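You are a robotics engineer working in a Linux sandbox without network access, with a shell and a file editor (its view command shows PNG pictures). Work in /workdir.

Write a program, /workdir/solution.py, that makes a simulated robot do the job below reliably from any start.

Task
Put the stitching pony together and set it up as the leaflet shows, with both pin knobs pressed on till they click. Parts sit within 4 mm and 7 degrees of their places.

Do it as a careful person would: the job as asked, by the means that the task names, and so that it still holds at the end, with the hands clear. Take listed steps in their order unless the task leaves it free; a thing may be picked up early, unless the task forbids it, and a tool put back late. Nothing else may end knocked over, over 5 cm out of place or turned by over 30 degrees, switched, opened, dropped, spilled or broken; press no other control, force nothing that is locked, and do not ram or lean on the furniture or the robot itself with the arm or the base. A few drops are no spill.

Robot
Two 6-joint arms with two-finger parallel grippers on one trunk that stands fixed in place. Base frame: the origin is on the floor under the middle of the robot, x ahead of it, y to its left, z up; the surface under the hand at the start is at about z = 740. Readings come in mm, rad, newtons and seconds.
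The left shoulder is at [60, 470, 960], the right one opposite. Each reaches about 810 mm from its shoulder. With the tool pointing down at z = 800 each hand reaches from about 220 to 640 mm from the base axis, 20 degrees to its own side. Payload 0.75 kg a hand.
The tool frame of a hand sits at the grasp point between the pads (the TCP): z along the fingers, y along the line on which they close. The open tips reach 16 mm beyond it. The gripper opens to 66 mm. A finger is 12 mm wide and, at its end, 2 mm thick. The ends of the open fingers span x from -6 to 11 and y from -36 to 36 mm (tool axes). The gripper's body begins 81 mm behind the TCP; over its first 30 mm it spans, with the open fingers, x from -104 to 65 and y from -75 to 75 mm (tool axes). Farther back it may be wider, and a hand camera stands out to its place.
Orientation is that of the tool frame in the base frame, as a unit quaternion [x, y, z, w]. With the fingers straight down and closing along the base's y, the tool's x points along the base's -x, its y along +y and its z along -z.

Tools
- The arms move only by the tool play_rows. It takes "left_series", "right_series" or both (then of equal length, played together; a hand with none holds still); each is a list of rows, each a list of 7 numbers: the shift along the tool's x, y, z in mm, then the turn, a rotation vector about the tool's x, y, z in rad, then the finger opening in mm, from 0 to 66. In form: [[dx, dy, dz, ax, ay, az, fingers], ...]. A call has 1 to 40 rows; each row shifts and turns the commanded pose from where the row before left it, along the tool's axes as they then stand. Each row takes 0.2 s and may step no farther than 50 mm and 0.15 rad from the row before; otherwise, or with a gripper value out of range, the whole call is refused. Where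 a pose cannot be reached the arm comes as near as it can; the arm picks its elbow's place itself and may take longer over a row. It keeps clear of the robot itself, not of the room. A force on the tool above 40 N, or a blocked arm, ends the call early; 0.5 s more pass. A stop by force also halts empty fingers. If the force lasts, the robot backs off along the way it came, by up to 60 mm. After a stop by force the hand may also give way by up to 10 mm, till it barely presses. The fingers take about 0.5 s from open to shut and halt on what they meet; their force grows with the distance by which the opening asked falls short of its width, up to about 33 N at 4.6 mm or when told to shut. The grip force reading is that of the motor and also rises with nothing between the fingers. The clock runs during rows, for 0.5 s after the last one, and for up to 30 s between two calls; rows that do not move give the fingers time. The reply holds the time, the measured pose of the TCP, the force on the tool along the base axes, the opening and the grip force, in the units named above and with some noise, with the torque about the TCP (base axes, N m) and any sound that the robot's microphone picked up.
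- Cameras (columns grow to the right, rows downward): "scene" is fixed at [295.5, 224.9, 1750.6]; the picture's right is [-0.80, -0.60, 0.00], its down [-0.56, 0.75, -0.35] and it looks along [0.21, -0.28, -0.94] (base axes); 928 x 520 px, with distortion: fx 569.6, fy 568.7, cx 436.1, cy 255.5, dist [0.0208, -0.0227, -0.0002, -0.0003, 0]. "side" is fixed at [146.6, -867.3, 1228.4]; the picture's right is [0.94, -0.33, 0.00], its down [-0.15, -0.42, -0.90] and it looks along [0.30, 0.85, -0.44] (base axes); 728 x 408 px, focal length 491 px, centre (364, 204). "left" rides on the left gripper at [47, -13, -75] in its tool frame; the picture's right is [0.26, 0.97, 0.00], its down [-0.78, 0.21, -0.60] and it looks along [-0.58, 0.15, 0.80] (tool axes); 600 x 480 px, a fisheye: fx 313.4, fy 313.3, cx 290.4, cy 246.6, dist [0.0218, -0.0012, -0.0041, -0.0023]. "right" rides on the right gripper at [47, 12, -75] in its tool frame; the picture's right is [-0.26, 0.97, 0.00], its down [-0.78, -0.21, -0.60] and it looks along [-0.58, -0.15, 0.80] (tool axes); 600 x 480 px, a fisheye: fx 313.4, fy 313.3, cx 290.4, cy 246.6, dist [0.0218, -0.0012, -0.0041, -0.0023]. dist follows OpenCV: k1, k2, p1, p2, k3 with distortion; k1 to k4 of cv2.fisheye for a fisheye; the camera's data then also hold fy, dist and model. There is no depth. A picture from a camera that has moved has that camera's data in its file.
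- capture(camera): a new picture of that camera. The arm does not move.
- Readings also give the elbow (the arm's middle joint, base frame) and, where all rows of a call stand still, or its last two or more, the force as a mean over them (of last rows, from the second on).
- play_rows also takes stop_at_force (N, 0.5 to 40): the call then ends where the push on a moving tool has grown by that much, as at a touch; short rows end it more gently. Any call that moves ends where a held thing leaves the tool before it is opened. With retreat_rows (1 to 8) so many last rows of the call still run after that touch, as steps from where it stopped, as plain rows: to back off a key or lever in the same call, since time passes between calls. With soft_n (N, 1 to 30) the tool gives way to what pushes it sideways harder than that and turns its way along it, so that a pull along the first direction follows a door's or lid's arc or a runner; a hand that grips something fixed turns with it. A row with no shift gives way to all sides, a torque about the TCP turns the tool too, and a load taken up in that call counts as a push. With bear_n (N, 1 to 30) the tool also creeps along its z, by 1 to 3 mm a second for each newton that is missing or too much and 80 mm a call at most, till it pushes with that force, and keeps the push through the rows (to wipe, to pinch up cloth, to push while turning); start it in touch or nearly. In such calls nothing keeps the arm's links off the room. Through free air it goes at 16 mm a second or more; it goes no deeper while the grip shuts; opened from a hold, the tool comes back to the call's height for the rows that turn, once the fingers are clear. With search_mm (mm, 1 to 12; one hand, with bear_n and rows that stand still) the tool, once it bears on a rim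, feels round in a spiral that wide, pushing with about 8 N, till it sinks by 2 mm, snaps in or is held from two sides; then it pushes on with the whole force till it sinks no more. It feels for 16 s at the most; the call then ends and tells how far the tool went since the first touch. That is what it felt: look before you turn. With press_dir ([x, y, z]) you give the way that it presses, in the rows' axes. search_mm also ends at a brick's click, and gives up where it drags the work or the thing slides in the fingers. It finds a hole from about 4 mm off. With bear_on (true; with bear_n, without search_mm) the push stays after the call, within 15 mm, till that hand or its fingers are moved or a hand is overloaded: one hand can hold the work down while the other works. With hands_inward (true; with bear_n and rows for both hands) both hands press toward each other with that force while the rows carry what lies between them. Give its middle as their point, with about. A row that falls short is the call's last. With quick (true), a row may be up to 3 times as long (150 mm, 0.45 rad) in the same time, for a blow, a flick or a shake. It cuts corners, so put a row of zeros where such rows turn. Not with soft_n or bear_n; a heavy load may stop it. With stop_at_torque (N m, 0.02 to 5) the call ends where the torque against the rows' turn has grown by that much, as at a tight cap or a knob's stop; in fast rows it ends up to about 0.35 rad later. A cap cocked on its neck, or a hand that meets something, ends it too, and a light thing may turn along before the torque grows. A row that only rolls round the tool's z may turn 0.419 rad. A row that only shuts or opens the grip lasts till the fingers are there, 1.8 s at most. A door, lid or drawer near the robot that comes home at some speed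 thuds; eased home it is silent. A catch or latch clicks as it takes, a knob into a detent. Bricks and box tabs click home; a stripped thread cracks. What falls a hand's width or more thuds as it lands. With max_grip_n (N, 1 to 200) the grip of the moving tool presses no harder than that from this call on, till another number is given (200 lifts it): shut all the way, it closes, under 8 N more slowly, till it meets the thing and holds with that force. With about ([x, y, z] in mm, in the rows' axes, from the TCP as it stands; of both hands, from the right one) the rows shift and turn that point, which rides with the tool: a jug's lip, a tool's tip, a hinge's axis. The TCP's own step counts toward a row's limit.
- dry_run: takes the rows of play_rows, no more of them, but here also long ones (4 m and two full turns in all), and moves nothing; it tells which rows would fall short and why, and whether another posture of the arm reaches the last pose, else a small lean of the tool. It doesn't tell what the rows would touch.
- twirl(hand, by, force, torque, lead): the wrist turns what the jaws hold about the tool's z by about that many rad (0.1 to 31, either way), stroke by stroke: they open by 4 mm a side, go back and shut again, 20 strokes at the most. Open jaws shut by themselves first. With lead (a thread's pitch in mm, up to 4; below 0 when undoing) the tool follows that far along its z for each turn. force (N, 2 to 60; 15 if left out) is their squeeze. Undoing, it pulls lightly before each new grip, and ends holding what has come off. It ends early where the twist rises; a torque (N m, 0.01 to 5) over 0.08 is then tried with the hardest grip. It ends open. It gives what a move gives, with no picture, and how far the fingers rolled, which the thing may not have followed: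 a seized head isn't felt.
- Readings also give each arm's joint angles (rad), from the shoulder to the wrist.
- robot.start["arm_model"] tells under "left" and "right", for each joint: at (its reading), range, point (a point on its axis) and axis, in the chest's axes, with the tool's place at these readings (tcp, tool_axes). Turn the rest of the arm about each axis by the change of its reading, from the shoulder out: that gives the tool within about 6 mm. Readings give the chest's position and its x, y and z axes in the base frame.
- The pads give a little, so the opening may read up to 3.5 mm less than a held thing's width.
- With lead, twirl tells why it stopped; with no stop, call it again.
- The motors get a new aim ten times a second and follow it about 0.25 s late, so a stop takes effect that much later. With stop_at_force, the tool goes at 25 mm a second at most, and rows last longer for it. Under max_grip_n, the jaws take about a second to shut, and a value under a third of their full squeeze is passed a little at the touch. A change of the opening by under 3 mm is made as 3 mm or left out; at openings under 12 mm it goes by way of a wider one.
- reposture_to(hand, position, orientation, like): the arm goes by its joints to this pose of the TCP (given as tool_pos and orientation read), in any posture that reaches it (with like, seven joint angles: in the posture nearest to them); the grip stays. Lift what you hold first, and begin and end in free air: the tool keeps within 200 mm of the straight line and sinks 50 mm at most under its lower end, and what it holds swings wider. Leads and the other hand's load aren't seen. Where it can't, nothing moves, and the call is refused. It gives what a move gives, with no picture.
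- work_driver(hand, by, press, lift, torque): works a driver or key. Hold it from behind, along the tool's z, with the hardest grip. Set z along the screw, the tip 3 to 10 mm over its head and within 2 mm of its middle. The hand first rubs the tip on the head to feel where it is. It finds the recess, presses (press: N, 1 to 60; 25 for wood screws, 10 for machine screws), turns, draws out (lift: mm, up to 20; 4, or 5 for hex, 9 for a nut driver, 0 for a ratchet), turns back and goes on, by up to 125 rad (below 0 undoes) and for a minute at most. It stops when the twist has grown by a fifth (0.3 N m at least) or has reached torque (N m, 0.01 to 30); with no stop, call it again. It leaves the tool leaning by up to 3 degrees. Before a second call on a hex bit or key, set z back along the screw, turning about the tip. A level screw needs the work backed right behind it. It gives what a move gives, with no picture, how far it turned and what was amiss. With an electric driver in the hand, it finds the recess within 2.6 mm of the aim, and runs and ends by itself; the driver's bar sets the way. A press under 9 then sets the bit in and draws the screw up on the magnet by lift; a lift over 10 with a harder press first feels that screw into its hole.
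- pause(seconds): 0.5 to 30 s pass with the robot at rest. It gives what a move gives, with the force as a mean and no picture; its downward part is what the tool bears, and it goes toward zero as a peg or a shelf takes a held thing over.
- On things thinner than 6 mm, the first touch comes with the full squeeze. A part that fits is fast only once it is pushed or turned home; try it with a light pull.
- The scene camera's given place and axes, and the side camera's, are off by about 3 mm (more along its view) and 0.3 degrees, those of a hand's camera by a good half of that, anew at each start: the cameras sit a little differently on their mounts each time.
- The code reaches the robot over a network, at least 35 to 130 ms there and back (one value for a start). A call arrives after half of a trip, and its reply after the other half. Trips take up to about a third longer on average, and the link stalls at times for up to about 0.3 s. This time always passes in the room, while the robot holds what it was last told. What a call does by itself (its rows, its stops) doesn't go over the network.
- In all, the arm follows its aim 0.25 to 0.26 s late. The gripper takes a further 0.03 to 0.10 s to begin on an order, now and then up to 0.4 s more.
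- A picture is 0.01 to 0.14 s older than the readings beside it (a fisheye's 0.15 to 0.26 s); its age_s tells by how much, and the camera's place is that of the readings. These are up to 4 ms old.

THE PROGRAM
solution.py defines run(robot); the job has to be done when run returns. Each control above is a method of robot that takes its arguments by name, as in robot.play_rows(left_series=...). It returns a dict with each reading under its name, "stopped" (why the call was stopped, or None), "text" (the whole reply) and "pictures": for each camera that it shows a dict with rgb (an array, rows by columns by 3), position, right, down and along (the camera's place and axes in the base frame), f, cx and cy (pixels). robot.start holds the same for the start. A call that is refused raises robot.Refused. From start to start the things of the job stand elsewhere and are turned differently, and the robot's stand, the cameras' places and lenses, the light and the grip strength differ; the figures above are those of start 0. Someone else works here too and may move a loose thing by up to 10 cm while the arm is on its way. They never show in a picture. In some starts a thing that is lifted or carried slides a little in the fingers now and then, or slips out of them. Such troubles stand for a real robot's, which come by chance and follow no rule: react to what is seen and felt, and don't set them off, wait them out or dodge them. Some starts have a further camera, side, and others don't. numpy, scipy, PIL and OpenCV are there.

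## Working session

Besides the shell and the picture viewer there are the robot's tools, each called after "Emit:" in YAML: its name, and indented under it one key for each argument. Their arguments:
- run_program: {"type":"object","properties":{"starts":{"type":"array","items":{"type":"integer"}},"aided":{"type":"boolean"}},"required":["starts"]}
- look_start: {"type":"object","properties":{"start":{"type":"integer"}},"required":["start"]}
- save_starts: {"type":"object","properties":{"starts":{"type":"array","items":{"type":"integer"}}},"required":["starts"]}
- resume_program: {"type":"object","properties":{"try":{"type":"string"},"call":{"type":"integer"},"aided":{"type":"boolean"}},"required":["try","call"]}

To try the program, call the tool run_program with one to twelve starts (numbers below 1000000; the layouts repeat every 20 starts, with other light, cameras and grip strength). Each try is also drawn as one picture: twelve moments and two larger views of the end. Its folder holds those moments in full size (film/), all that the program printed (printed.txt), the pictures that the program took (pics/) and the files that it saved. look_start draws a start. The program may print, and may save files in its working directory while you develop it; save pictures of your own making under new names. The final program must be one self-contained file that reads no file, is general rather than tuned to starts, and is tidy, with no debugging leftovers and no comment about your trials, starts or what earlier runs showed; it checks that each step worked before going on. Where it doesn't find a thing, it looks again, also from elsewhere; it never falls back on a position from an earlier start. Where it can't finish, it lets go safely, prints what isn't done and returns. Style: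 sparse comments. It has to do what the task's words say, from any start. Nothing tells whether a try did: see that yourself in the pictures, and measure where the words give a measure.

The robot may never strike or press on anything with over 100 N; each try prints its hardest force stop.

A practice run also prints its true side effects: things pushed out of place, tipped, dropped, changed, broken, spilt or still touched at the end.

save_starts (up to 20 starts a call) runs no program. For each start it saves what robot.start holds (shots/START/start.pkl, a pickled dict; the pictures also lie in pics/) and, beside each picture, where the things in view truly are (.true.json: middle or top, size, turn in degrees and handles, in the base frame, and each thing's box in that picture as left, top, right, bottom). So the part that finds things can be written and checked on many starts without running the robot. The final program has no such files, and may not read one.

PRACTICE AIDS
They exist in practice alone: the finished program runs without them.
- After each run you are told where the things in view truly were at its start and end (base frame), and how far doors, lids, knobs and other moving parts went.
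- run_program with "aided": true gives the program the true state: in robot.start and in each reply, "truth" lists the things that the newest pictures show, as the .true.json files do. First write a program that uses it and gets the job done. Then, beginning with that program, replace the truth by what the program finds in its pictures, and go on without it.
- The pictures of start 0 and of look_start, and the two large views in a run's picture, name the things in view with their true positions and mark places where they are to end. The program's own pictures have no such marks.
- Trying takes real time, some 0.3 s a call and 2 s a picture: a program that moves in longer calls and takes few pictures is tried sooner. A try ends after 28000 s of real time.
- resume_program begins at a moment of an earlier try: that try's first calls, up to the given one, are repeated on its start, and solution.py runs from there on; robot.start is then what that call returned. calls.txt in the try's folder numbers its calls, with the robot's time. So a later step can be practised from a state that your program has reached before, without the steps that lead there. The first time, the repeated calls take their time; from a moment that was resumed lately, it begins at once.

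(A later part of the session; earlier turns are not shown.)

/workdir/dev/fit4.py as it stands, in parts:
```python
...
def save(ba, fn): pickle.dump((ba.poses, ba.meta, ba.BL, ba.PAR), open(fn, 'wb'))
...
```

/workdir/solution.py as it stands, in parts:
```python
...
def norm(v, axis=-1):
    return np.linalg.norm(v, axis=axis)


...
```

Emit:
run_program:
  starts: [236,237,238,239,240,241,242,243]

```text
start 236: the program ran to its end; ended at 1895 s after 1365 calls; force stops 0; side effects: none; picture: runs/065_start236/film.png
truly, at the start (base frame, mm): stitching pony base middle [592.0, 54.0, 761.0], turned -91.0 degrees; spacer block middle [359.0, 312.0, 762.0], turned -114.0 degrees; pony jaw middle [318.0, 223.0, 754.0], turned -102.0 degrees; leather jaw cover middle [417.0, -58.0, 751.0], turned -120.0 degrees; pony jaw middle [573.0, 433.0, 749.0], turned -94.0 degrees; leather jaw cover middle [482.0, -225.0, 751.0], turned 101.0 degrees; draw bar middle [335.0, -89.0, 747.0], turned 75.0 degrees; leather washer middle [491.0, -22.0, 757.0], turned 96.0 degrees; wedge middle [498.0, -166.0, 768.0], turned -82.0 degrees; reel pin middle [396.0, 194.0, 785.0], turned -89.0 degrees; thread reel middle [554.0, -189.0, 764.0], turned 90.0 degrees; reel pin middle [396.0, 148.0, 785.0], turned -89.0 degrees; thread reel middle [443.0, -166.0, 764.0], turned -32.0 degrees; needle case middle [496.0, 188.0, 771.0], turned -4.0 degrees; beeswax block middle [333.0, -239.0, 752.0], turned -60.0 degrees; pin knob middle [469.0, 137.0, 749.0], turned -141.0 degrees
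truly, at the end (base frame, mm): stitching pony base middle [593.0, 53.0, 761.0], turned -91.0 degrees; spacer block middle [594.0, 53.0, 811.0], turned 89.0 degrees; pony jaw middle [593.0, 35.0, 838.0], turned -91.0 degrees; leather jaw cover middle [593.0, 43.0, 913.0], turned -91.0 degrees; pony jaw middle [594.0, 71.0, 838.0], turned 89.0 degrees; leather jaw cover middle [594.0, 62.0, 913.0], turned -91.0 degrees; draw bar middle [593.0, 52.0, 817.0], turned -92.0 degrees; leather washer middle [595.0, 91.0, 817.0], turned 89.0 degrees; wedge middle [596.0, 106.0, 822.0], turned 89.0 degrees; thread reel middle [568.0, 180.0, 788.0], turned 61.0 degrees; thread reel middle [623.0, 180.0, 788.0], turned -56.0 degrees; needle case middle [618.0, -73.0, 780.0], turned 108.0 degrees; beeswax block middle [566.0, -73.0, 769.0], turned 88.0 degrees; pin knob middle [568.0, 181.0, 825.0], turned 18.0 degrees; pin knob middle [624.0, 180.0, 825.0], turned 18.0 degrees; green mailer left front ear middle [351.0, -489.0, 741.0], turned to -0.0 degrees (shut 90.0, open 0.0)
truly, parts that move: green mailer left front ear turns from 90 (shut) to 0 (open) degrees: -0 at the start, -0 to -0 on the way, -0 at the end
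The stitching pony is set up.

start 237: the program ran to its end; ended at 2013 s after 1451 calls; force stops 0; side effects: none; picture: runs/065_start237/film.png
truly, at the start (base frame, mm): stitching pony base middle [601.0, 87.0, 761.0], turned -88.0 degrees; spacer block middle [740.0, 359.0, 781.0], turned 40.0 degrees; pony jaw middle [497.0, 381.0, 754.0], turned 155.0 degrees; leather jaw cover middle [399.0, -243.0, 751.0], turned 7.0 degrees; pony jaw middle [634.0, 380.0, 824.0], turned 95.0 degrees; leather jaw cover middle [760.0, -293.0, 751.0], turned 167.0 degrees; draw bar middle [412.0, -89.0, 747.0], turned -85.0 degrees; leather washer middle [358.0, 87.0, 757.0], turned -117.0 degrees; wedge middle [508.0, -174.0, 768.0], turned 32.0 degrees; reel pin middle [456.0, 215.0, 785.0], turned -77.0 degrees; thread reel middle [490.0, -96.0, 764.0], turned -168.0 degrees; reel pin middle [466.0, 170.0, 785.0], turned -77.0 degrees; thread reel middle [621.0, -237.0, 764.0], turned 145.0 degrees; needle case middle [486.0, -5.0, 771.0], turned -88.0 degrees; beeswax block middle [638.0, -318.0, 752.0], turned -66.0 degrees; pin knob middle [455.0, -267.0, 749.0], turned -173.0 degrees
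truly, at the end (base frame, mm): stitching pony base middle [586.0, 65.0, 761.0], turned -96.0 degrees; spacer block middle [586.0, 64.0, 811.0], turned 84.0 degrees; pony jaw middle [584.0, 47.0, 838.0], turned -96.0 degrees; leather jaw cover middle [585.0, 55.0, 913.0], turned 84.0 degrees; pony jaw middle [588.0, 82.0, 838.0], turned 84.0 degrees; leather jaw cover middle [587.0, 74.0, 913.0], turned 84.0 degrees; draw bar middle [586.0, 63.0, 817.0], turned -98.0 degrees; leather washer middle [591.0, 102.0, 817.0], turned -96.0 degrees; wedge middle [593.0, 118.0, 822.0], turned 82.0 degrees; thread reel middle [572.0, 195.0, 788.0], turned 147.0 degrees; thread reel middle [628.0, 188.0, 788.0], turned -50.0 degrees; needle case middle [598.0, -64.0, 780.0], turned -33.0 degrees; beeswax block middle [546.0, -57.0, 769.0], turned -96.0 degrees; pin knob middle [572.0, 195.0, 825.0], turned -179.0 degrees; pin knob middle [628.0, 189.0, 825.0], turned 56.0 degrees; green mailer left front ear middle [401.0, -489.0, 741.0], turned to -0.0 degrees (shut 90.0, open 0.0)
truly, parts that move: green mailer left front ear turns from 90 (shut) to 0 (open) degrees: -0 at the start, -0 to -0 on the way, -0 at the end
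The stitching pony is set up.

start 238: the program ran to its end; ended at 1781 s after 1362 calls; force stops 0; side effects: none; picture: runs/065_start238/film.png
truly, at the start (base frame, mm): stitching pony base middle [485.0, 5.0, 761.0], turned -90.0 degrees; spacer block middle [302.0, 229.0, 781.0], turned 65.0 degrees; pony jaw middle [581.0, 142.0, 762.0], turned 38.0 degrees; leather jaw cover middle [481.0, -187.0, 751.0], turned -90.0 degrees; pony jaw middle [482.0, 268.0, 766.0], turned 118.0 degrees; leather jaw cover middle [672.0, -286.0, 751.0], turned 130.0 degrees; draw bar middle [315.0, -159.0, 747.0], turned -83.0 degrees; leather washer middle [397.0, -92.0, 757.0], turned -1.0 degrees; wedge middle [382.0, -166.0, 768.0], turned 175.0 degrees; reel pin middle [323.0, 145.0, 785.0], turned -89.0 degrees; thread reel middle [524.0, -253.0, 764.0], turned 116.0 degrees; reel pin middle [324.0, 99.0, 785.0], turned -89.0 degrees; thread reel middle [392.0, 6.0, 764.0], turned 98.0 degrees; needle case middle [603.0, -148.0, 771.0], turned 68.0 degrees; beeswax block middle [592.0, -22.0, 752.0], turned 0.0 degrees; pin knob middle [607.0, -68.0, 749.0], turned 66.0 degrees
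truly, at the end (base frame, mm): stitching pony base middle [487.0, 5.0, 761.0], turned -90.0 degrees; spacer block middle [487.0, 4.0, 811.0], turned 90.0 degrees; pony jaw middle [487.0, -13.0, 838.0], turned -90.0 degrees; leather jaw cover middle [487.0, -5.0, 913.0], turned 90.0 degrees; pony jaw middle [487.0, 22.0, 838.0], turned 90.0 degrees; leather jaw cover middle [488.0, 14.0, 913.0], turned -90.0 degrees; draw bar middle [487.0, 4.0, 817.0], turned -91.0 degrees; leather washer middle [488.0, 43.0, 817.0], turned -90.0 degrees; wedge middle [488.0, 58.0, 822.0], turned 91.0 degrees; thread reel middle [459.0, 132.0, 788.0], turned 168.0 degrees; thread reel middle [515.0, 132.0, 788.0], turned -13.0 degrees; needle case middle [515.0, -121.0, 780.0], turned 166.0 degrees; beeswax block middle [461.0, -122.0, 769.0], turned 90.0 degrees; pin knob middle [459.0, 132.0, 825.0], turned 64.0 degrees; pin knob middle [515.0, 132.0, 825.0], turned -107.0 degrees; green mailer left front ear middle [301.0, -539.0, 741.0], turned to -0.0 degrees (shut 90.0, open 0.0)
truly, parts that move: green mailer left front ear turns from 90 (shut) to 0 (open) degrees: -0 at the start, -0 to -0 on the way, -0 at the end; green mailer left outer wall turns from 90 (shut) to 0 (open) degrees: -0 at the start, -0 to -0 on the way, -0 at the end
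The stitching pony is set up.

start 239: the program ran to its end; ended at 1859 s after 1419 calls; force stops 0; side effects: none; picture: runs/065_start239/film.png
truly, at the start (base frame, mm): stitching pony base middle [488.0, 69.0, 761.0], turned -89.0 degrees; spacer block middle [459.0, 453.0, 755.0], turned 60.0 degrees; pony jaw middle [464.0, 323.0, 831.0], turned -95.0 degrees; leather jaw cover middle [389.0, -131.0, 751.0], turned -91.0 degrees; pony jaw middle [642.0, 249.0, 802.0], turned -170.0 degrees; leather jaw cover middle [505.0, -172.0, 751.0], turned -56.0 degrees; draw bar middle [305.0, -74.0, 747.0], turned 86.0 degrees; leather washer middle [285.0, 264.0, 757.0], turned 65.0 degrees; wedge middle [278.0, 338.0, 768.0], turned 106.0 degrees; reel pin middle [322.0, 203.0, 785.0], turned -88.0 degrees; thread reel middle [567.0, -331.0, 764.0], turned -11.0 degrees; reel pin middle [323.0, 157.0, 785.0], turned -88.0 degrees; thread reel middle [689.0, -170.0, 764.0], turned -66.0 degrees; needle case middle [617.0, 160.0, 771.0], turned 17.0 degrees; beeswax block middle [599.0, -123.0, 752.0], turned 133.0 degrees; pin knob middle [379.0, -47.0, 749.0], turned 37.0 degrees
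truly, at the end (base frame, mm): stitching pony base middle [492.0, 69.0, 761.0], turned -89.0 degrees; spacer block middle [492.0, 69.0, 811.0], turned -89.0 degrees; pony jaw middle [492.0, 51.0, 838.0], turned -89.0 degrees; leather jaw cover middle [492.0, 59.0, 913.0], turned -89.0 degrees; pony jaw middle [491.0, 87.0, 838.0], turned 91.0 degrees; leather jaw cover middle [491.0, 78.0, 913.0], turned -89.0 degrees; draw bar middle [492.0, 68.0, 817.0], turned -88.0 degrees; leather washer middle [491.0, 107.0, 817.0], turned 91.0 degrees; wedge middle [490.0, 123.0, 823.0], turned 92.0 degrees; thread reel middle [461.0, 197.0, 788.0], turned -128.0 degrees; thread reel middle [518.0, 197.0, 788.0], turned 177.0 degrees; needle case middle [521.0, -57.0, 780.0], turned 3.0 degrees; beeswax block middle [468.0, -58.0, 769.0], turned 92.0 degrees; pin knob middle [518.0, 197.0, 825.0], turned -6.0 degrees; pin knob middle [462.0, 196.0, 825.0], turned 72.0 degrees; green mailer left front ear middle [301.0, -489.0, 741.0], turned to -0.0 degrees (shut 90.0, open 0.0)
truly, parts that move: green mailer left front ear turns from 90 (shut) to 0 (open) degrees: -0 at the start, -0 to -0 on the way, -0 at the end
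The stitching pony is set up.

start 240: the program ran to its end; ended at 1794 s after 1293 calls; force stops 0; side effects: none; picture: runs/065_start240/film.png
truly, at the start (base frame, mm): stitching pony base middle [535.0, -45.0, 761.0], turned -90.0 degrees; spacer block middle [531.0, 134.0, 777.0], turned -90.0 degrees; pony jaw middle [659.0, 63.0, 754.0], turned 113.0 degrees; leather jaw cover middle [644.0, -184.0, 751.0], turned -26.0 degrees; pony jaw middle [428.0, 203.0, 768.0], turned 91.0 degrees; leather jaw cover middle [663.0, -300.0, 751.0], turned -127.0 degrees; draw bar middle [362.0, -249.0, 747.0], turned -92.0 degrees; leather washer middle [600.0, -258.0, 757.0], turned -99.0 degrees; wedge middle [435.0, 63.0, 750.0], turned 66.0 degrees; reel pin middle [358.0, 89.0, 785.0], turned -97.0 degrees; thread reel middle [345.0, -429.0, 764.0], turned 180.0 degrees; reel pin middle [353.0, 44.0, 785.0], turned -97.0 degrees; thread reel middle [553.0, -346.0, 764.0], turned 63.0 degrees; needle case middle [411.0, -133.0, 771.0], turned 128.0 degrees; beeswax block middle [437.0, -196.0, 752.0], turned 84.0 degrees; pin knob middle [300.0, -152.0, 749.0], turned -7.0 degrees
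truly, at the end (base frame, mm): stitching pony base middle [536.0, -45.0, 761.0], turned -90.0 degrees; spacer block middle [536.0, -45.0, 811.0], turned -90.0 degrees; pony jaw middle [536.0, -63.0, 838.0], turned -90.0 degrees; leather jaw cover middle [535.0, -56.0, 913.0], turned 90.0 degrees; pony jaw middle [536.0, -27.0, 838.0], turned 90.0 degrees; leather jaw cover middle [536.0, -36.0, 913.0], turned -90.0 degrees; draw bar middle [536.0, -46.0, 817.0], turned -91.0 degrees; leather washer middle [537.0, -7.0, 817.0], turned 90.0 degrees; wedge middle [537.0, 8.0, 822.0], turned 91.0 degrees; thread reel middle [508.0, 83.0, 788.0], turned 72.0 degrees; thread reel middle [564.0, 83.0, 788.0], turned -80.0 degrees; needle case middle [563.0, -171.0, 780.0], turned -123.0 degrees; beeswax block middle [510.0, -171.0, 769.0], turned -91.0 degrees; pin knob middle [564.0, 83.0, 825.0], turned 82.0 degrees; pin knob middle [508.0, 83.0, 825.0], turned 67.0 degrees; green mailer left front ear middle [351.0, -589.0, 741.0], turned to -0.0 degrees (shut 90.0, open 0.0)
truly, parts that move: green mailer left front ear turns from 90 (shut) to 0 (open) degrees: -0 at the start, -0 to -0 on the way, -0 at the end
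The stitching pony is set up.

start 241: the program ran to its end; ended at 1754 s after 1369 calls; force stops 0; side effects: none; picture: runs/065_start241/film.png
truly, at the start (base frame, mm): stitching pony base middle [485.0, 5.0, 761.0], turned -90.0 degrees; spacer block middle [273.0, 44.0, 781.0], turned -3.0 degrees; pony jaw middle [257.0, 176.0, 754.0], turned 90.0 degrees; leather jaw cover middle [615.0, -276.0, 751.0], turned 101.0 degrees; pony jaw middle [663.0, 229.0, 749.0], turned -118.0 degrees; leather jaw cover middle [586.0, -133.0, 751.0], turned -119.0 degrees; draw bar middle [301.0, -147.0, 747.0], turned -75.0 degrees; leather washer middle [583.0, 32.0, 757.0], turned -40.0 degrees; wedge middle [392.0, 155.0, 768.0], turned 68.0 degrees; reel pin middle [330.0, 162.0, 785.0], turned -90.0 degrees; thread reel middle [576.0, -351.0, 764.0], turned -3.0 degrees; reel pin middle [330.0, 116.0, 785.0], turned -90.0 degrees; thread reel middle [536.0, -242.0, 764.0], turned 95.0 degrees; needle case middle [282.0, 298.0, 771.0], turned -78.0 degrees; beeswax block middle [392.0, 111.0, 752.0], turned 177.0 degrees; pin knob middle [517.0, -294.0, 749.0], turned 77.0 degrees
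truly, at the end (base frame, mm): stitching pony base middle [486.0, 6.0, 761.0], turned -90.0 degrees; spacer block middle [486.0, 6.0, 811.0], turned 90.0 degrees; pony jaw middle [486.0, -12.0, 838.0], turned -90.0 degrees; leather jaw cover middle [486.0, -5.0, 913.0], turned 90.0 degrees; pony jaw middle [486.0, 23.0, 838.0], turned 90.0 degrees; leather jaw cover middle [486.0, 15.0, 913.0], turned -90.0 degrees; draw bar middle [486.0, 4.0, 817.0], turned -90.0 degrees; leather washer middle [487.0, 43.0, 817.0], turned -90.0 degrees; wedge middle [486.0, 58.0, 822.0], turned 90.0 degrees; thread reel middle [459.0, 133.0, 788.0], turned -18.0 degrees; thread reel middle [515.0, 133.0, 788.0], turned -85.0 degrees; needle case middle [513.0, -121.0, 780.0], turned -140.0 degrees; beeswax block middle [460.0, -121.0, 769.0], turned -90.0 degrees; pin knob middle [514.0, 133.0, 825.0], turned 137.0 degrees; pin knob middle [458.0, 134.0, 825.0], turned 139.0 degrees; green mailer left front ear middle [301.0, -539.0, 741.0], turned to -0.0 degrees (shut 90.0, open 0.0)
truly, parts that move: green mailer left front ear turns from 90 (shut) to 0 (open) degrees: -0 at the start, -0 to -0 on the way, -0 at the end
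The stitching pony is set up.

start 242: the program ran to its end; ended at 1656 s after 1306 calls; force stops 0; side effects: none; picture: runs/065_start242/film.png
truly, at the start (base frame, mm): stitching pony base middle [542.0, 8.0, 761.0], turned -89.0 degrees; spacer block middle [549.0, 401.0, 755.0], turned -166.0 degrees; pony jaw middle [361.0, 327.0, 754.0], turned 113.0 degrees; leather jaw cover middle [582.0, -357.0, 751.0], turned -42.0 degrees; pony jaw middle [690.0, 343.0, 754.0], turned -1.0 degrees; leather jaw cover middle [662.0, -198.0, 751.0], turned 93.0 degrees; draw bar middle [362.0, -133.0, 747.0], turned -94.0 degrees; leather washer middle [312.0, 55.0, 757.0], turned 134.0 degrees; wedge middle [350.0, -10.0, 768.0], turned -4.0 degrees; reel pin middle [380.0, 212.0, 785.0], turned -90.0 degrees; thread reel middle [442.0, -204.0, 764.0], turned 96.0 degrees; reel pin middle [380.0, 166.0, 785.0], turned -90.0 degrees; thread reel middle [568.0, -231.0, 764.0], turned -111.0 degrees; needle case middle [292.0, -132.0, 771.0], turned -150.0 degrees; beeswax block middle [311.0, -55.0, 752.0], turned -86.0 degrees; pin knob middle [443.0, 53.0, 749.0], turned 149.0 degrees
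truly, at the end (base frame, mm): stitching pony base middle [543.0, 8.0, 761.0], turned -89.0 degrees; spacer block middle [543.0, 8.0, 811.0], turned -89.0 degrees; pony jaw middle [543.0, 26.0, 838.0], turned 91.0 degrees; leather jaw cover middle [543.0, -2.0, 913.0], turned 91.0 degrees; pony jaw middle [543.0, -10.0, 838.0], turned -89.0 degrees; leather jaw cover middle [544.0, 17.0, 913.0], turned 91.0 degrees; draw bar middle [543.0, 7.0, 817.0], turned -90.0 degrees; leather washer middle [543.0, 46.0, 817.0], turned 91.0 degrees; wedge middle [543.0, 61.0, 822.0], turned -89.0 degrees; thread reel middle [512.0, 136.0, 788.0], turned -124.0 degrees; thread reel middle [569.0, 136.0, 788.0], turned 126.0 degrees; needle case middle [572.0, -118.0, 780.0], turned -26.0 degrees; beeswax block middle [519.0, -118.0, 769.0], turned -88.0 degrees; pin knob middle [513.0, 135.0, 825.0], turned 111.0 degrees; pin knob middle [569.0, 137.0, 825.0], turned -98.0 degrees; green mailer front wall middle [350.0, -600.0, 741.0], turned to 0.0 degrees (shut 90.0, open 0.0)
truly, parts that move: green mailer front wall turns from 90 (shut) to 0 (open) degrees: 0 at the start, 0 to 0 on the way, 0 at the end
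The stitching pony is set up.

start 243: the program ran to its end; ended at 1697 s after 1309 calls; force stops 0; side effects: none; picture: runs/065_start243/film.png
truly, at the start (base frame, mm): stitching pony base middle [494.0, -2.0, 761.0], turned -91.0 degrees; spacer block middle [335.0, -43.0, 781.0], turned 111.0 degrees; pony jaw middle [286.0, 252.0, 754.0], turned 57.0 degrees; leather jaw cover middle [341.0, -306.0, 751.0], turned -76.0 degrees; pony jaw middle [519.0, 336.0, 754.0], turned -4.0 degrees; leather jaw cover middle [648.0, -322.0, 751.0], turned 136.0 degrees; draw bar middle [308.0, -166.0, 747.0], turned -90.0 degrees; leather washer middle [401.0, 60.0, 757.0], turned 155.0 degrees; wedge middle [614.0, -73.0, 768.0], turned 65.0 degrees; reel pin middle [314.0, 169.0, 785.0], turned -87.0 degrees; thread reel middle [527.0, -284.0, 764.0], turned -12.0 degrees; reel pin middle [316.0, 123.0, 785.0], turned -87.0 degrees; thread reel middle [579.0, -219.0, 764.0], turned 62.0 degrees; needle case middle [408.0, -55.0, 771.0], turned 162.0 degrees; beeswax block middle [595.0, -152.0, 752.0], turned 1.0 degrees; pin knob middle [362.0, -252.0, 749.0], turned 179.0 degrees
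truly, at the end (base frame, mm): stitching pony base middle [494.0, -2.0, 761.0], turned -91.0 degrees; spacer block middle [494.0, -2.0, 811.0], turned -91.0 degrees; pony jaw middle [495.0, 15.0, 838.0], turned 89.0 degrees; leather jaw cover middle [495.0, 7.0, 913.0], turned -91.0 degrees; pony jaw middle [494.0, -20.0, 838.0], turned -91.0 degrees; leather jaw cover middle [494.0, -12.0, 913.0], turned -91.0 degrees; draw bar middle [494.0, -4.0, 817.0], turned -92.0 degrees; leather washer middle [495.0, 36.0, 817.0], turned 89.0 degrees; wedge middle [496.0, 51.0, 822.0], turned -90.0 degrees; thread reel middle [468.0, 127.0, 788.0], turned 74.0 degrees; thread reel middle [524.0, 125.0, 788.0], turned 41.0 degrees; needle case middle [519.0, -128.0, 780.0], turned -125.0 degrees; beeswax block middle [467.0, -128.0, 769.0], turned 89.0 degrees; pin knob middle [468.0, 126.0, 825.0], turned 150.0 degrees; pin knob middle [524.0, 125.0, 825.0], turned -22.0 degrees; green mailer left front ear middle [301.0, -539.0, 741.0], turned to -0.0 degrees (shut 90.0, open 0.0)
truly, parts that move: green mailer left front ear turns from 90 (shut) to 0 (open) degrees: -0 at the start, -0 to -0 on the way, -0 at the end
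The stitching pony is set up.
```

```bash
cd /workdir; md5sum solution.py dev/final_064.py.txt runs/064_start228/solution.py runs/065_start243/solution.py; grep -n -E "note\(|open\(|pickle|import os|truth" solution.py; grep -n -E "^(import|from) " solution.py; for d in runs/064_start* runs/065_start*; do echo "$d: $(cat $d/printed.txt | tr '\n' '|')"; done
cat > dev/t60.py <<'EOF'
import numpy as np
# true end poses copied from the run replies: base | spacer | jaws | covers | bar | washer | wedge | reels | knobs | needle case | wax
D = """
228 485 5 761 -90|485 5 811 90|485 -13 838 -90;485 23 838 90|485 15 913 -90;485 -5 913 -90|485 4 817 -91|486 44 817 -90|487 59 822 -90|457 132 788;513 133 788|514 133 825|513 -121 780|459 -121 769 90
229 506 71 761 -89|507 71 811 -89|506 89 838 91;507 53 838 -89|507 61 913 -89;506 80 913 91|507 70 817 -90|507 109 817 91|506 124 822 91|476 198 788;533 200 788|477 198 825;533 200 825|535 -54 780|482 -55 769 91
230 556 83 761 82|556 83 811 -98|554 65 838 -98;558 101 838 82|555 74 913 82;557 93 913 82|556 84 817 82|552 45 817 82|549 30 822 -99|565 -48 788;510 -40 788|510 -39 825;565 -48 825|547 212 780|600 203 769 -98
231 477 23 761 -85|477 23 811 -85|475 41 838 95;478 5 838 -85|476 32 913 -85;477 13 913 95|477 21 817 -87|475 61 817 95|474 76 822 -85|439 149 788;495 152 788|438 148 825;494 153 825|514 -100 780|461 -105 769 95
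232 471 -8 761 -84|471 -8 811 -84|472 -26 838 -84;469 10 838 96|470 2 913 96;472 -17 913 96|471 -10 817 -85|468 30 817 96|466 45 822 95|430 117 788;486 121 788|486 122 825;431 117 825|510 -131 780|457 -136 769 96
233 485 205 761 -90|485 205 811 -90|485 187 838 -90;485 223 838 90|485 195 913 90;485 215 913 90|485 204 817 -91|487 243 817 90|486 258 822 -89|457 333 788;513 334 788|457 333 825;513 333 825|512 79 780|459 79 769 -90
234 537 67 761 -90|537 67 811 -90|537 85 838 90;537 49 838 -90|536 76 913 90;537 57 913 -90|537 65 817 -89|536 105 817 90|536 120 822 -90|510 196 788;565 194 788|510 195 825;566 194 825|563 -60 780|510 -59 769 -91
235 554 -10 761 88|554 -10 811 88|555 8 838 88;554 -28 838 -92|554 0 913 88;554 -19 913 -92|554 -8 817 89|554 -48 817 88|553 -63 822 88|577 -139 788;522 -136 788|522 -137 825;578 -139 825|532 117 780|585 114 769 88
236 593 53 761 -91|594 53 811 89|593 35 838 -91;594 71 838 89|593 43 913 -91;594 62 913 -91|593 52 817 -92|595 91 817 89|596 106 822 89|568 180 788;623 180 788|568 181 825;624 180 825|618 -73 780|566 -73 769 88
237 586 65 761 -96|586 64 811 84|584 47 838 -96;588 82 838 84|585 55 913 84;587 74 913 84|586 63 817 -98|591 102 817 -96|593 118 822 82|572 195 788;628 188 788|572 195 825;628 189 825|598 -64 780|546 -57 769 -96
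238 487 5 761 -90|487 4 811 90|487 -13 838 -90;487 22 838 90|487 -5 913 90;488 14 913 -90|487 4 817 -91|488 43 817 -90|488 58 822 91|459 132 788;515 132 788|459 132 825;515 132 825|515 -121 780|461 -122 769 90
239 492 69 761 -89|492 69 811 -89|492 51 838 -89;491 87 838 91|492 59 913 -89;491 78 913 -89|492 68 817 -88|491 107 817 91|490 123 823 92|461 197 788;518 197 788|518 197 825;462 196 825|521 -57 780|468 -58 769 92
240 536 -45 761 -90|536 -45 811 -90|536 -63 838 -90;536 -27 838 90|535 -56 913 90;536 -36 913 -90|536 -46 817 -91|537 -7 817 90|537 8 822 91|508 83 788;564 83 788|564 83 825;508 83 825|563 -171 780|510 -171 769 -91
241 486 6 761 -90|486 6 811 90|486 -12 838 -90;486 23 838 90|486 -5 913 90;486 15 913 -90|486 4 817 -90|487 43 817 -90|486 58 822 90|459 133 788;515 133 788|514 133 825;458 134 825|513 -121 780|460 -121 769 -90
242 543 8 761 -89|543 8 811 -89|543 26 838 91;543 -10 838 -89|543 -2 913 91;544 17 913 91|543 7 817 -90|543 46 817 91|543 61 822 -89|512 136 788;569 136 788|513 135 825;569 137 825|572 -118 780|519 -118 769 -88
243 494 -2 761 -91|494 -2 811 -91|495 15 838 89;494 -20 838 -91|495 7 913 -91;494 -12 913 -91|494 -4 817 -92|495 36 817 89|496 51 822 -90|468 127 788;524 125 788|468 126 825;524 125 825|519 -128 780|467 -128 769 89
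"""
P = dict(spacer=[(0,0,811)], jaw=[(18,0,838),(-18,0,838)], cover=[(9.6,0,913),(-9.6,0,913)], bar=[(0,0,817)], washer=[(-38,0,817)],
         wedge=[(-53,0,822)], reel=[(-128,28,788),(-128,-28,788)], knob=[(-128,28,825),(-128,-28,825)], case=[(126,27,780)], wax=[(126,-26,769)])
for line in D.strip().split('\n'):
    s, rest = line.split(' ', 1); g = [[np.array(p.split(), float) for p in x.split(';')] for x in rest.split('|')]
    b = g[0][0]; a = np.radians(b[3]); R = np.array([[np.cos(a), np.sin(a)], [-np.sin(a), np.cos(a)]]); off = []; turn = []
    for (name, places), ps in zip(P.items(), g[1:]):
        for p in ps:
            q = np.r_[R @ (p[:2] - b[:2]), p[2]]
            off.append((round(float(min(np.linalg.norm(q - t) for t in places)), 1), name))
            if len(p) > 3: turn.append(abs((p[3] - b[3] + 90) % 180 - 90))
    print(s, 'worst offset', max(off), 'worst turn', max(turn), 'parts', len(off))
EOF
python3 dev/t60.py
```

```text
bf1674695be9cb715c863f16e76b8c1a  solution.py
bf1674695be9cb715c863f16e76b8c1a  dev/final_064.py.txt
bf1674695be9cb715c863f16e76b8c1a  runs/064_start228/solution.py
bf1674695be9cb715c863f16e76b8c1a  runs/065_start243/solution.py
7:import contextlib
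8:import functools
9:import itertools
10:import re
12:import cv2
13:import numpy as np
14:from scipy.sparse.csgraph import dijkstra
15:from scipy.spatial import ConvexHull, KDTree
16:from scipy.spatial.transform import Rotation
runs/064_start228: The stitching pony is set up.|
runs/064_start229: The stitching pony is set up.|
runs/064_start230: The stitching pony is set up.|
runs/064_start231: The stitching pony is set up.|
runs/064_start232: The stitching pony is set up.|
runs/064_start233: The stitching pony is set up.|
runs/064_start234: The stitching pony is set up.|
runs/064_start235: The stitching pony is set up.|
runs/065_start236: The stitching pony is set up.|
runs/065_start237: The stitching pony is set up.|
runs/065_start238: The stitching pony is set up.|
runs/065_start239: The stitching pony is set up.|
runs/065_start240: The stitching pony is set up.|
runs/065_start241: The stitching pony is set up.|
runs/065_start242: The stitching pony is set up.|
runs/065_start243: The stitching pony is set up.|
228 worst offset (2.2, 'wedge') worst turn 1.0 parts 13
229 worst offset (1.7, 'washer') worst turn 1.0 parts 14
230 worst offset (1.4, 'wax') worst turn 1.0 parts 14
231 worst offset (2.0, 'bar') worst turn 2.0 parts 14
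232 worst offset (2.0, 'bar') worst turn 1.0 parts 14
233 worst offset (2.0, 'washer') worst turn 1.0 parts 14
234 worst offset (2.0, 'bar') worst turn 1.0 parts 14
235 worst offset (2.0, 'bar') worst turn 1.0 parts 14
236 worst offset (2.1, 'wedge') worst turn 1.0 parts 14
237 worst offset (2.0, 'bar') worst turn 2.0 parts 14
238 worst offset (1.2, 'cover') worst turn 1.0 parts 14
239 worst offset (1.8, 'wedge') worst turn 1.0 parts 14
240 worst offset (1.7, 'cover') worst turn 1.0 parts 14
241 worst offset (2.0, 'bar') worst turn 0.0 parts 14
242 worst offset (1.3, 'cover') worst turn 1.0 parts 14
243 worst offset (2.0, 'bar') worst turn 1.0 parts 14
```

View /workdir/runs/064_start228/film.png

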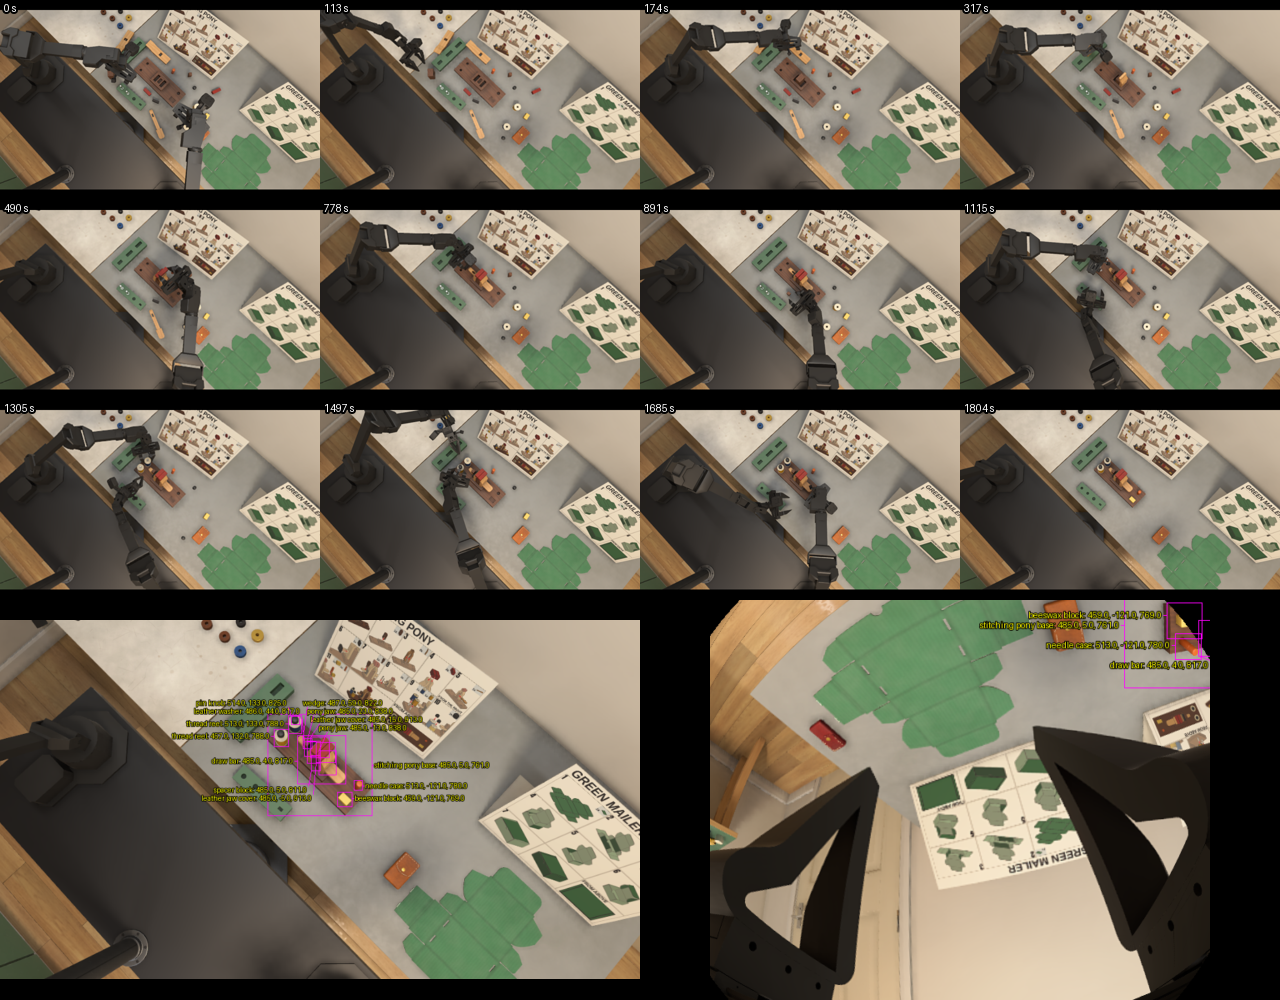

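View /workdir/runs/065_start237/film.png

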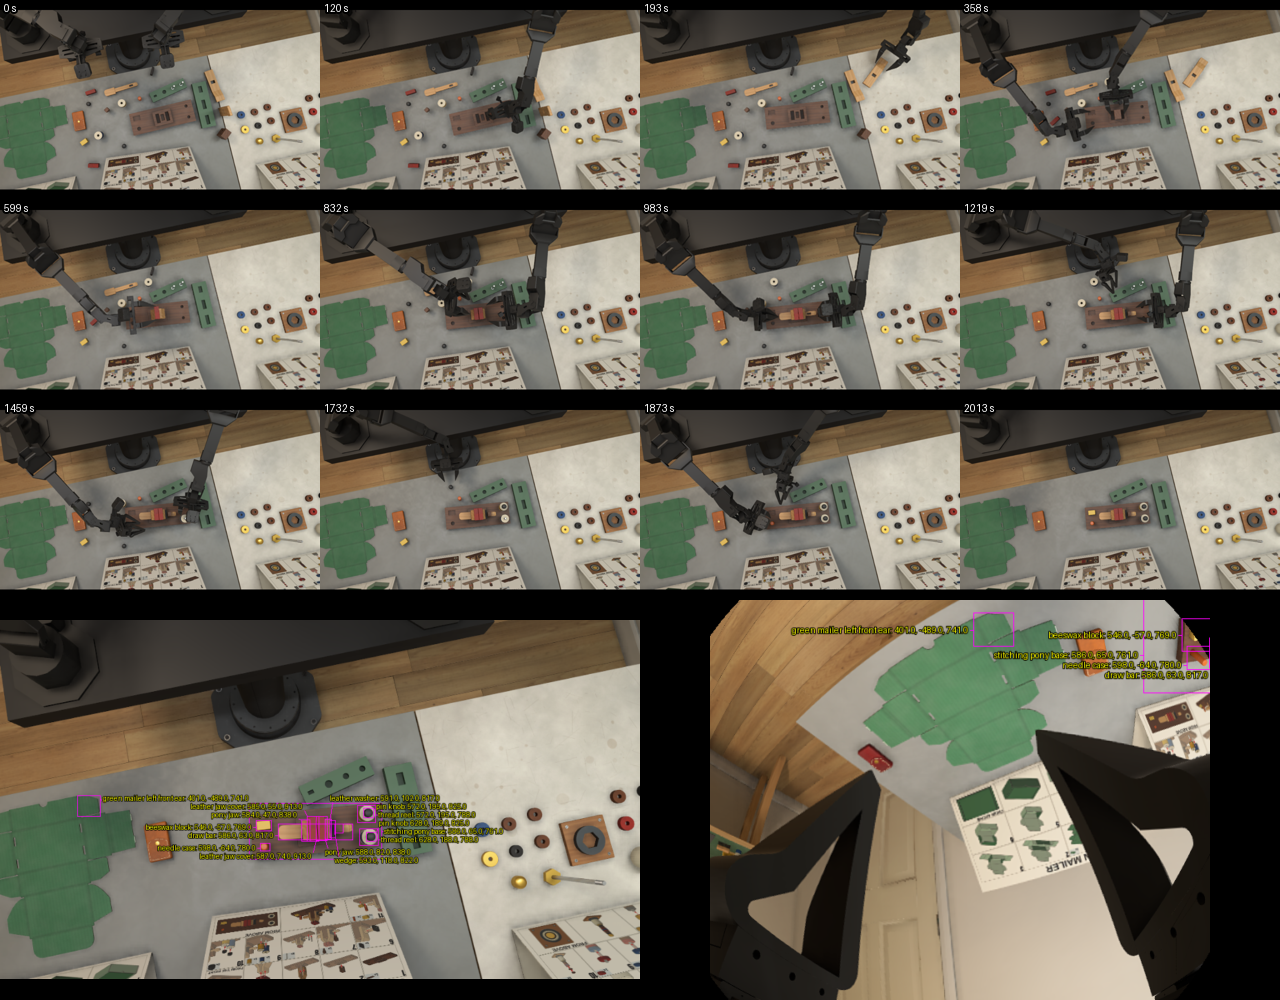

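```bash
cd /workdir; ls runs/064_start228/pics | grep png | tail -14; python3 - <<'EOF'
import glob
from PIL import Image
fs=[f for f in sorted(glob.glob('/workdir/runs/064_start228/pics/*.png'), key=lambda f:int(f.split('/')[-1].split('_')[0])) if 'left' in f or 'right' in f][-6:]
print(fs)
W=Image.new('RGB',(1800,960))
for k,f in enumerate(fs): W.paste(Image.open(f).convert('RGB').resize((600,480)),(600*(k%3),480*(k//3)))
W.save('/workdir/v/end228.png')
EOF
```

```text
943_right.png
946_right.png
948_right.png
950_left.png
951_right.png
954_left.png
955_right.png
985_left.png
986_right.png
991_left.png
992_right.png
993_scene.png
994_side.png
998_right.png
['/workdir/runs/064_start228/pics/1442_left.png', '/workdir/runs/064_start228/pics/1446_right.png', '/workdir/runs/064_start228/pics/1450_left.png', '/workdir/runs/064_start228/pics/1452_left.png', '/workdir/runs/064_start228/pics/1454_left.png', '/workdir/runs/064_start228/pics/1456_left.png']
```

View /workdir/v/end228.png

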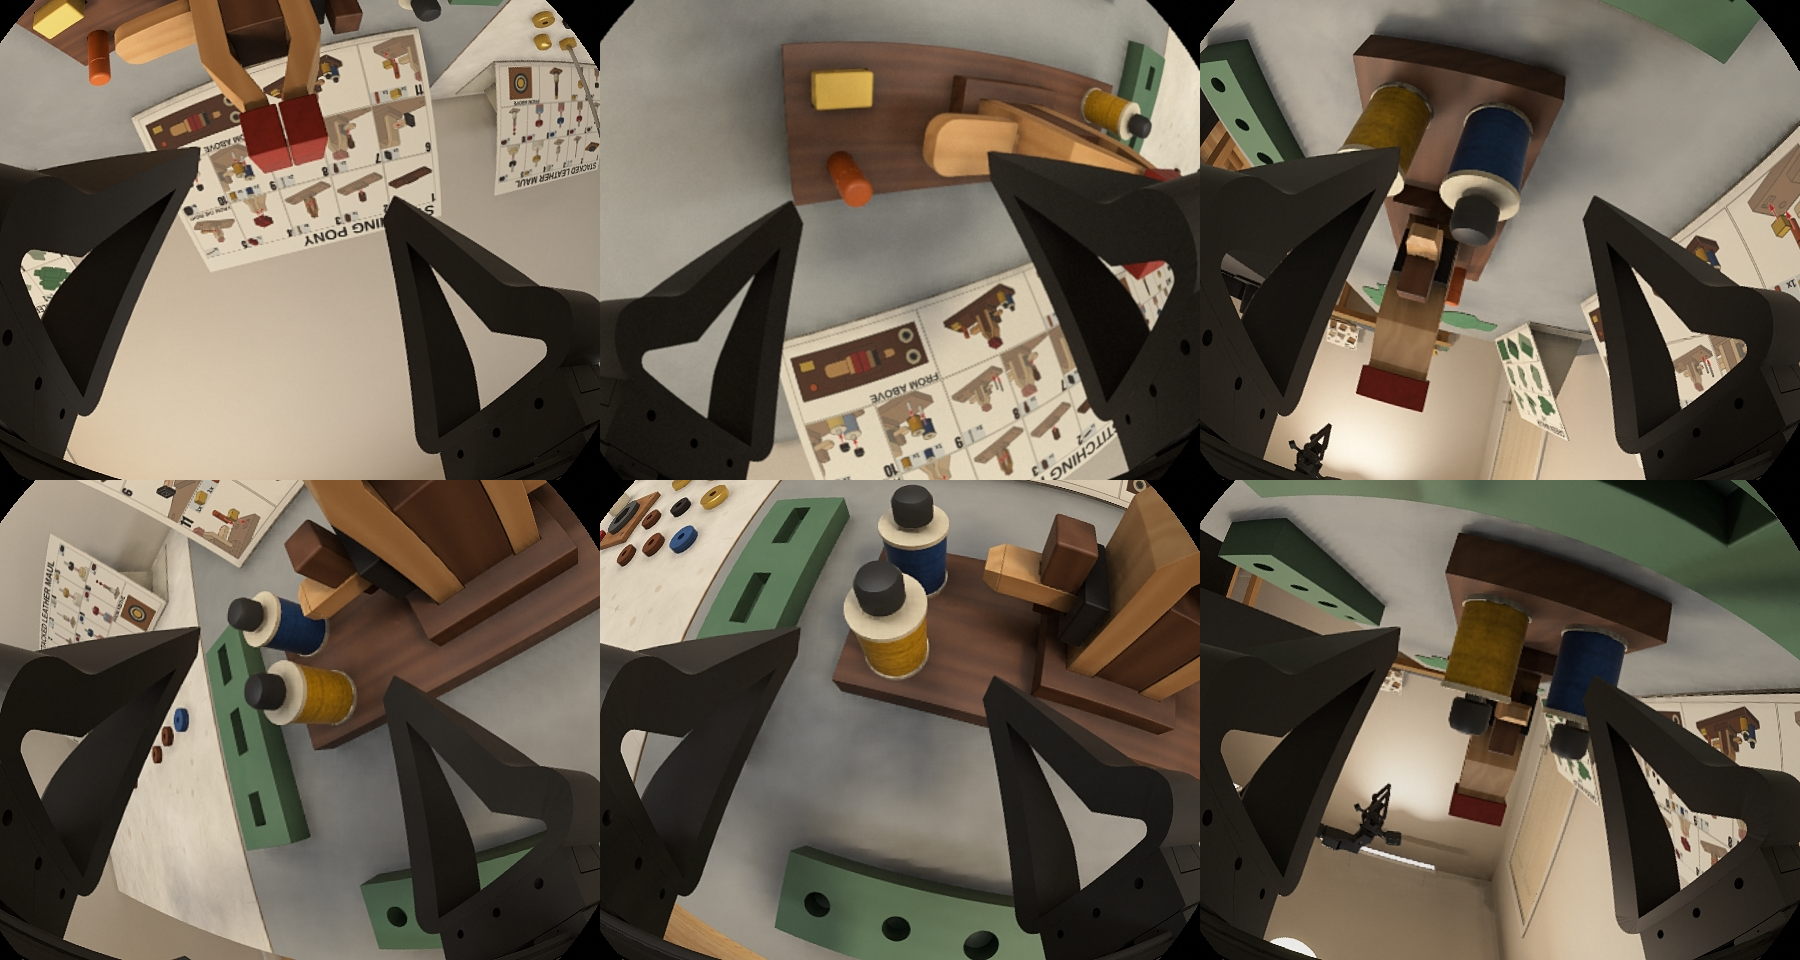

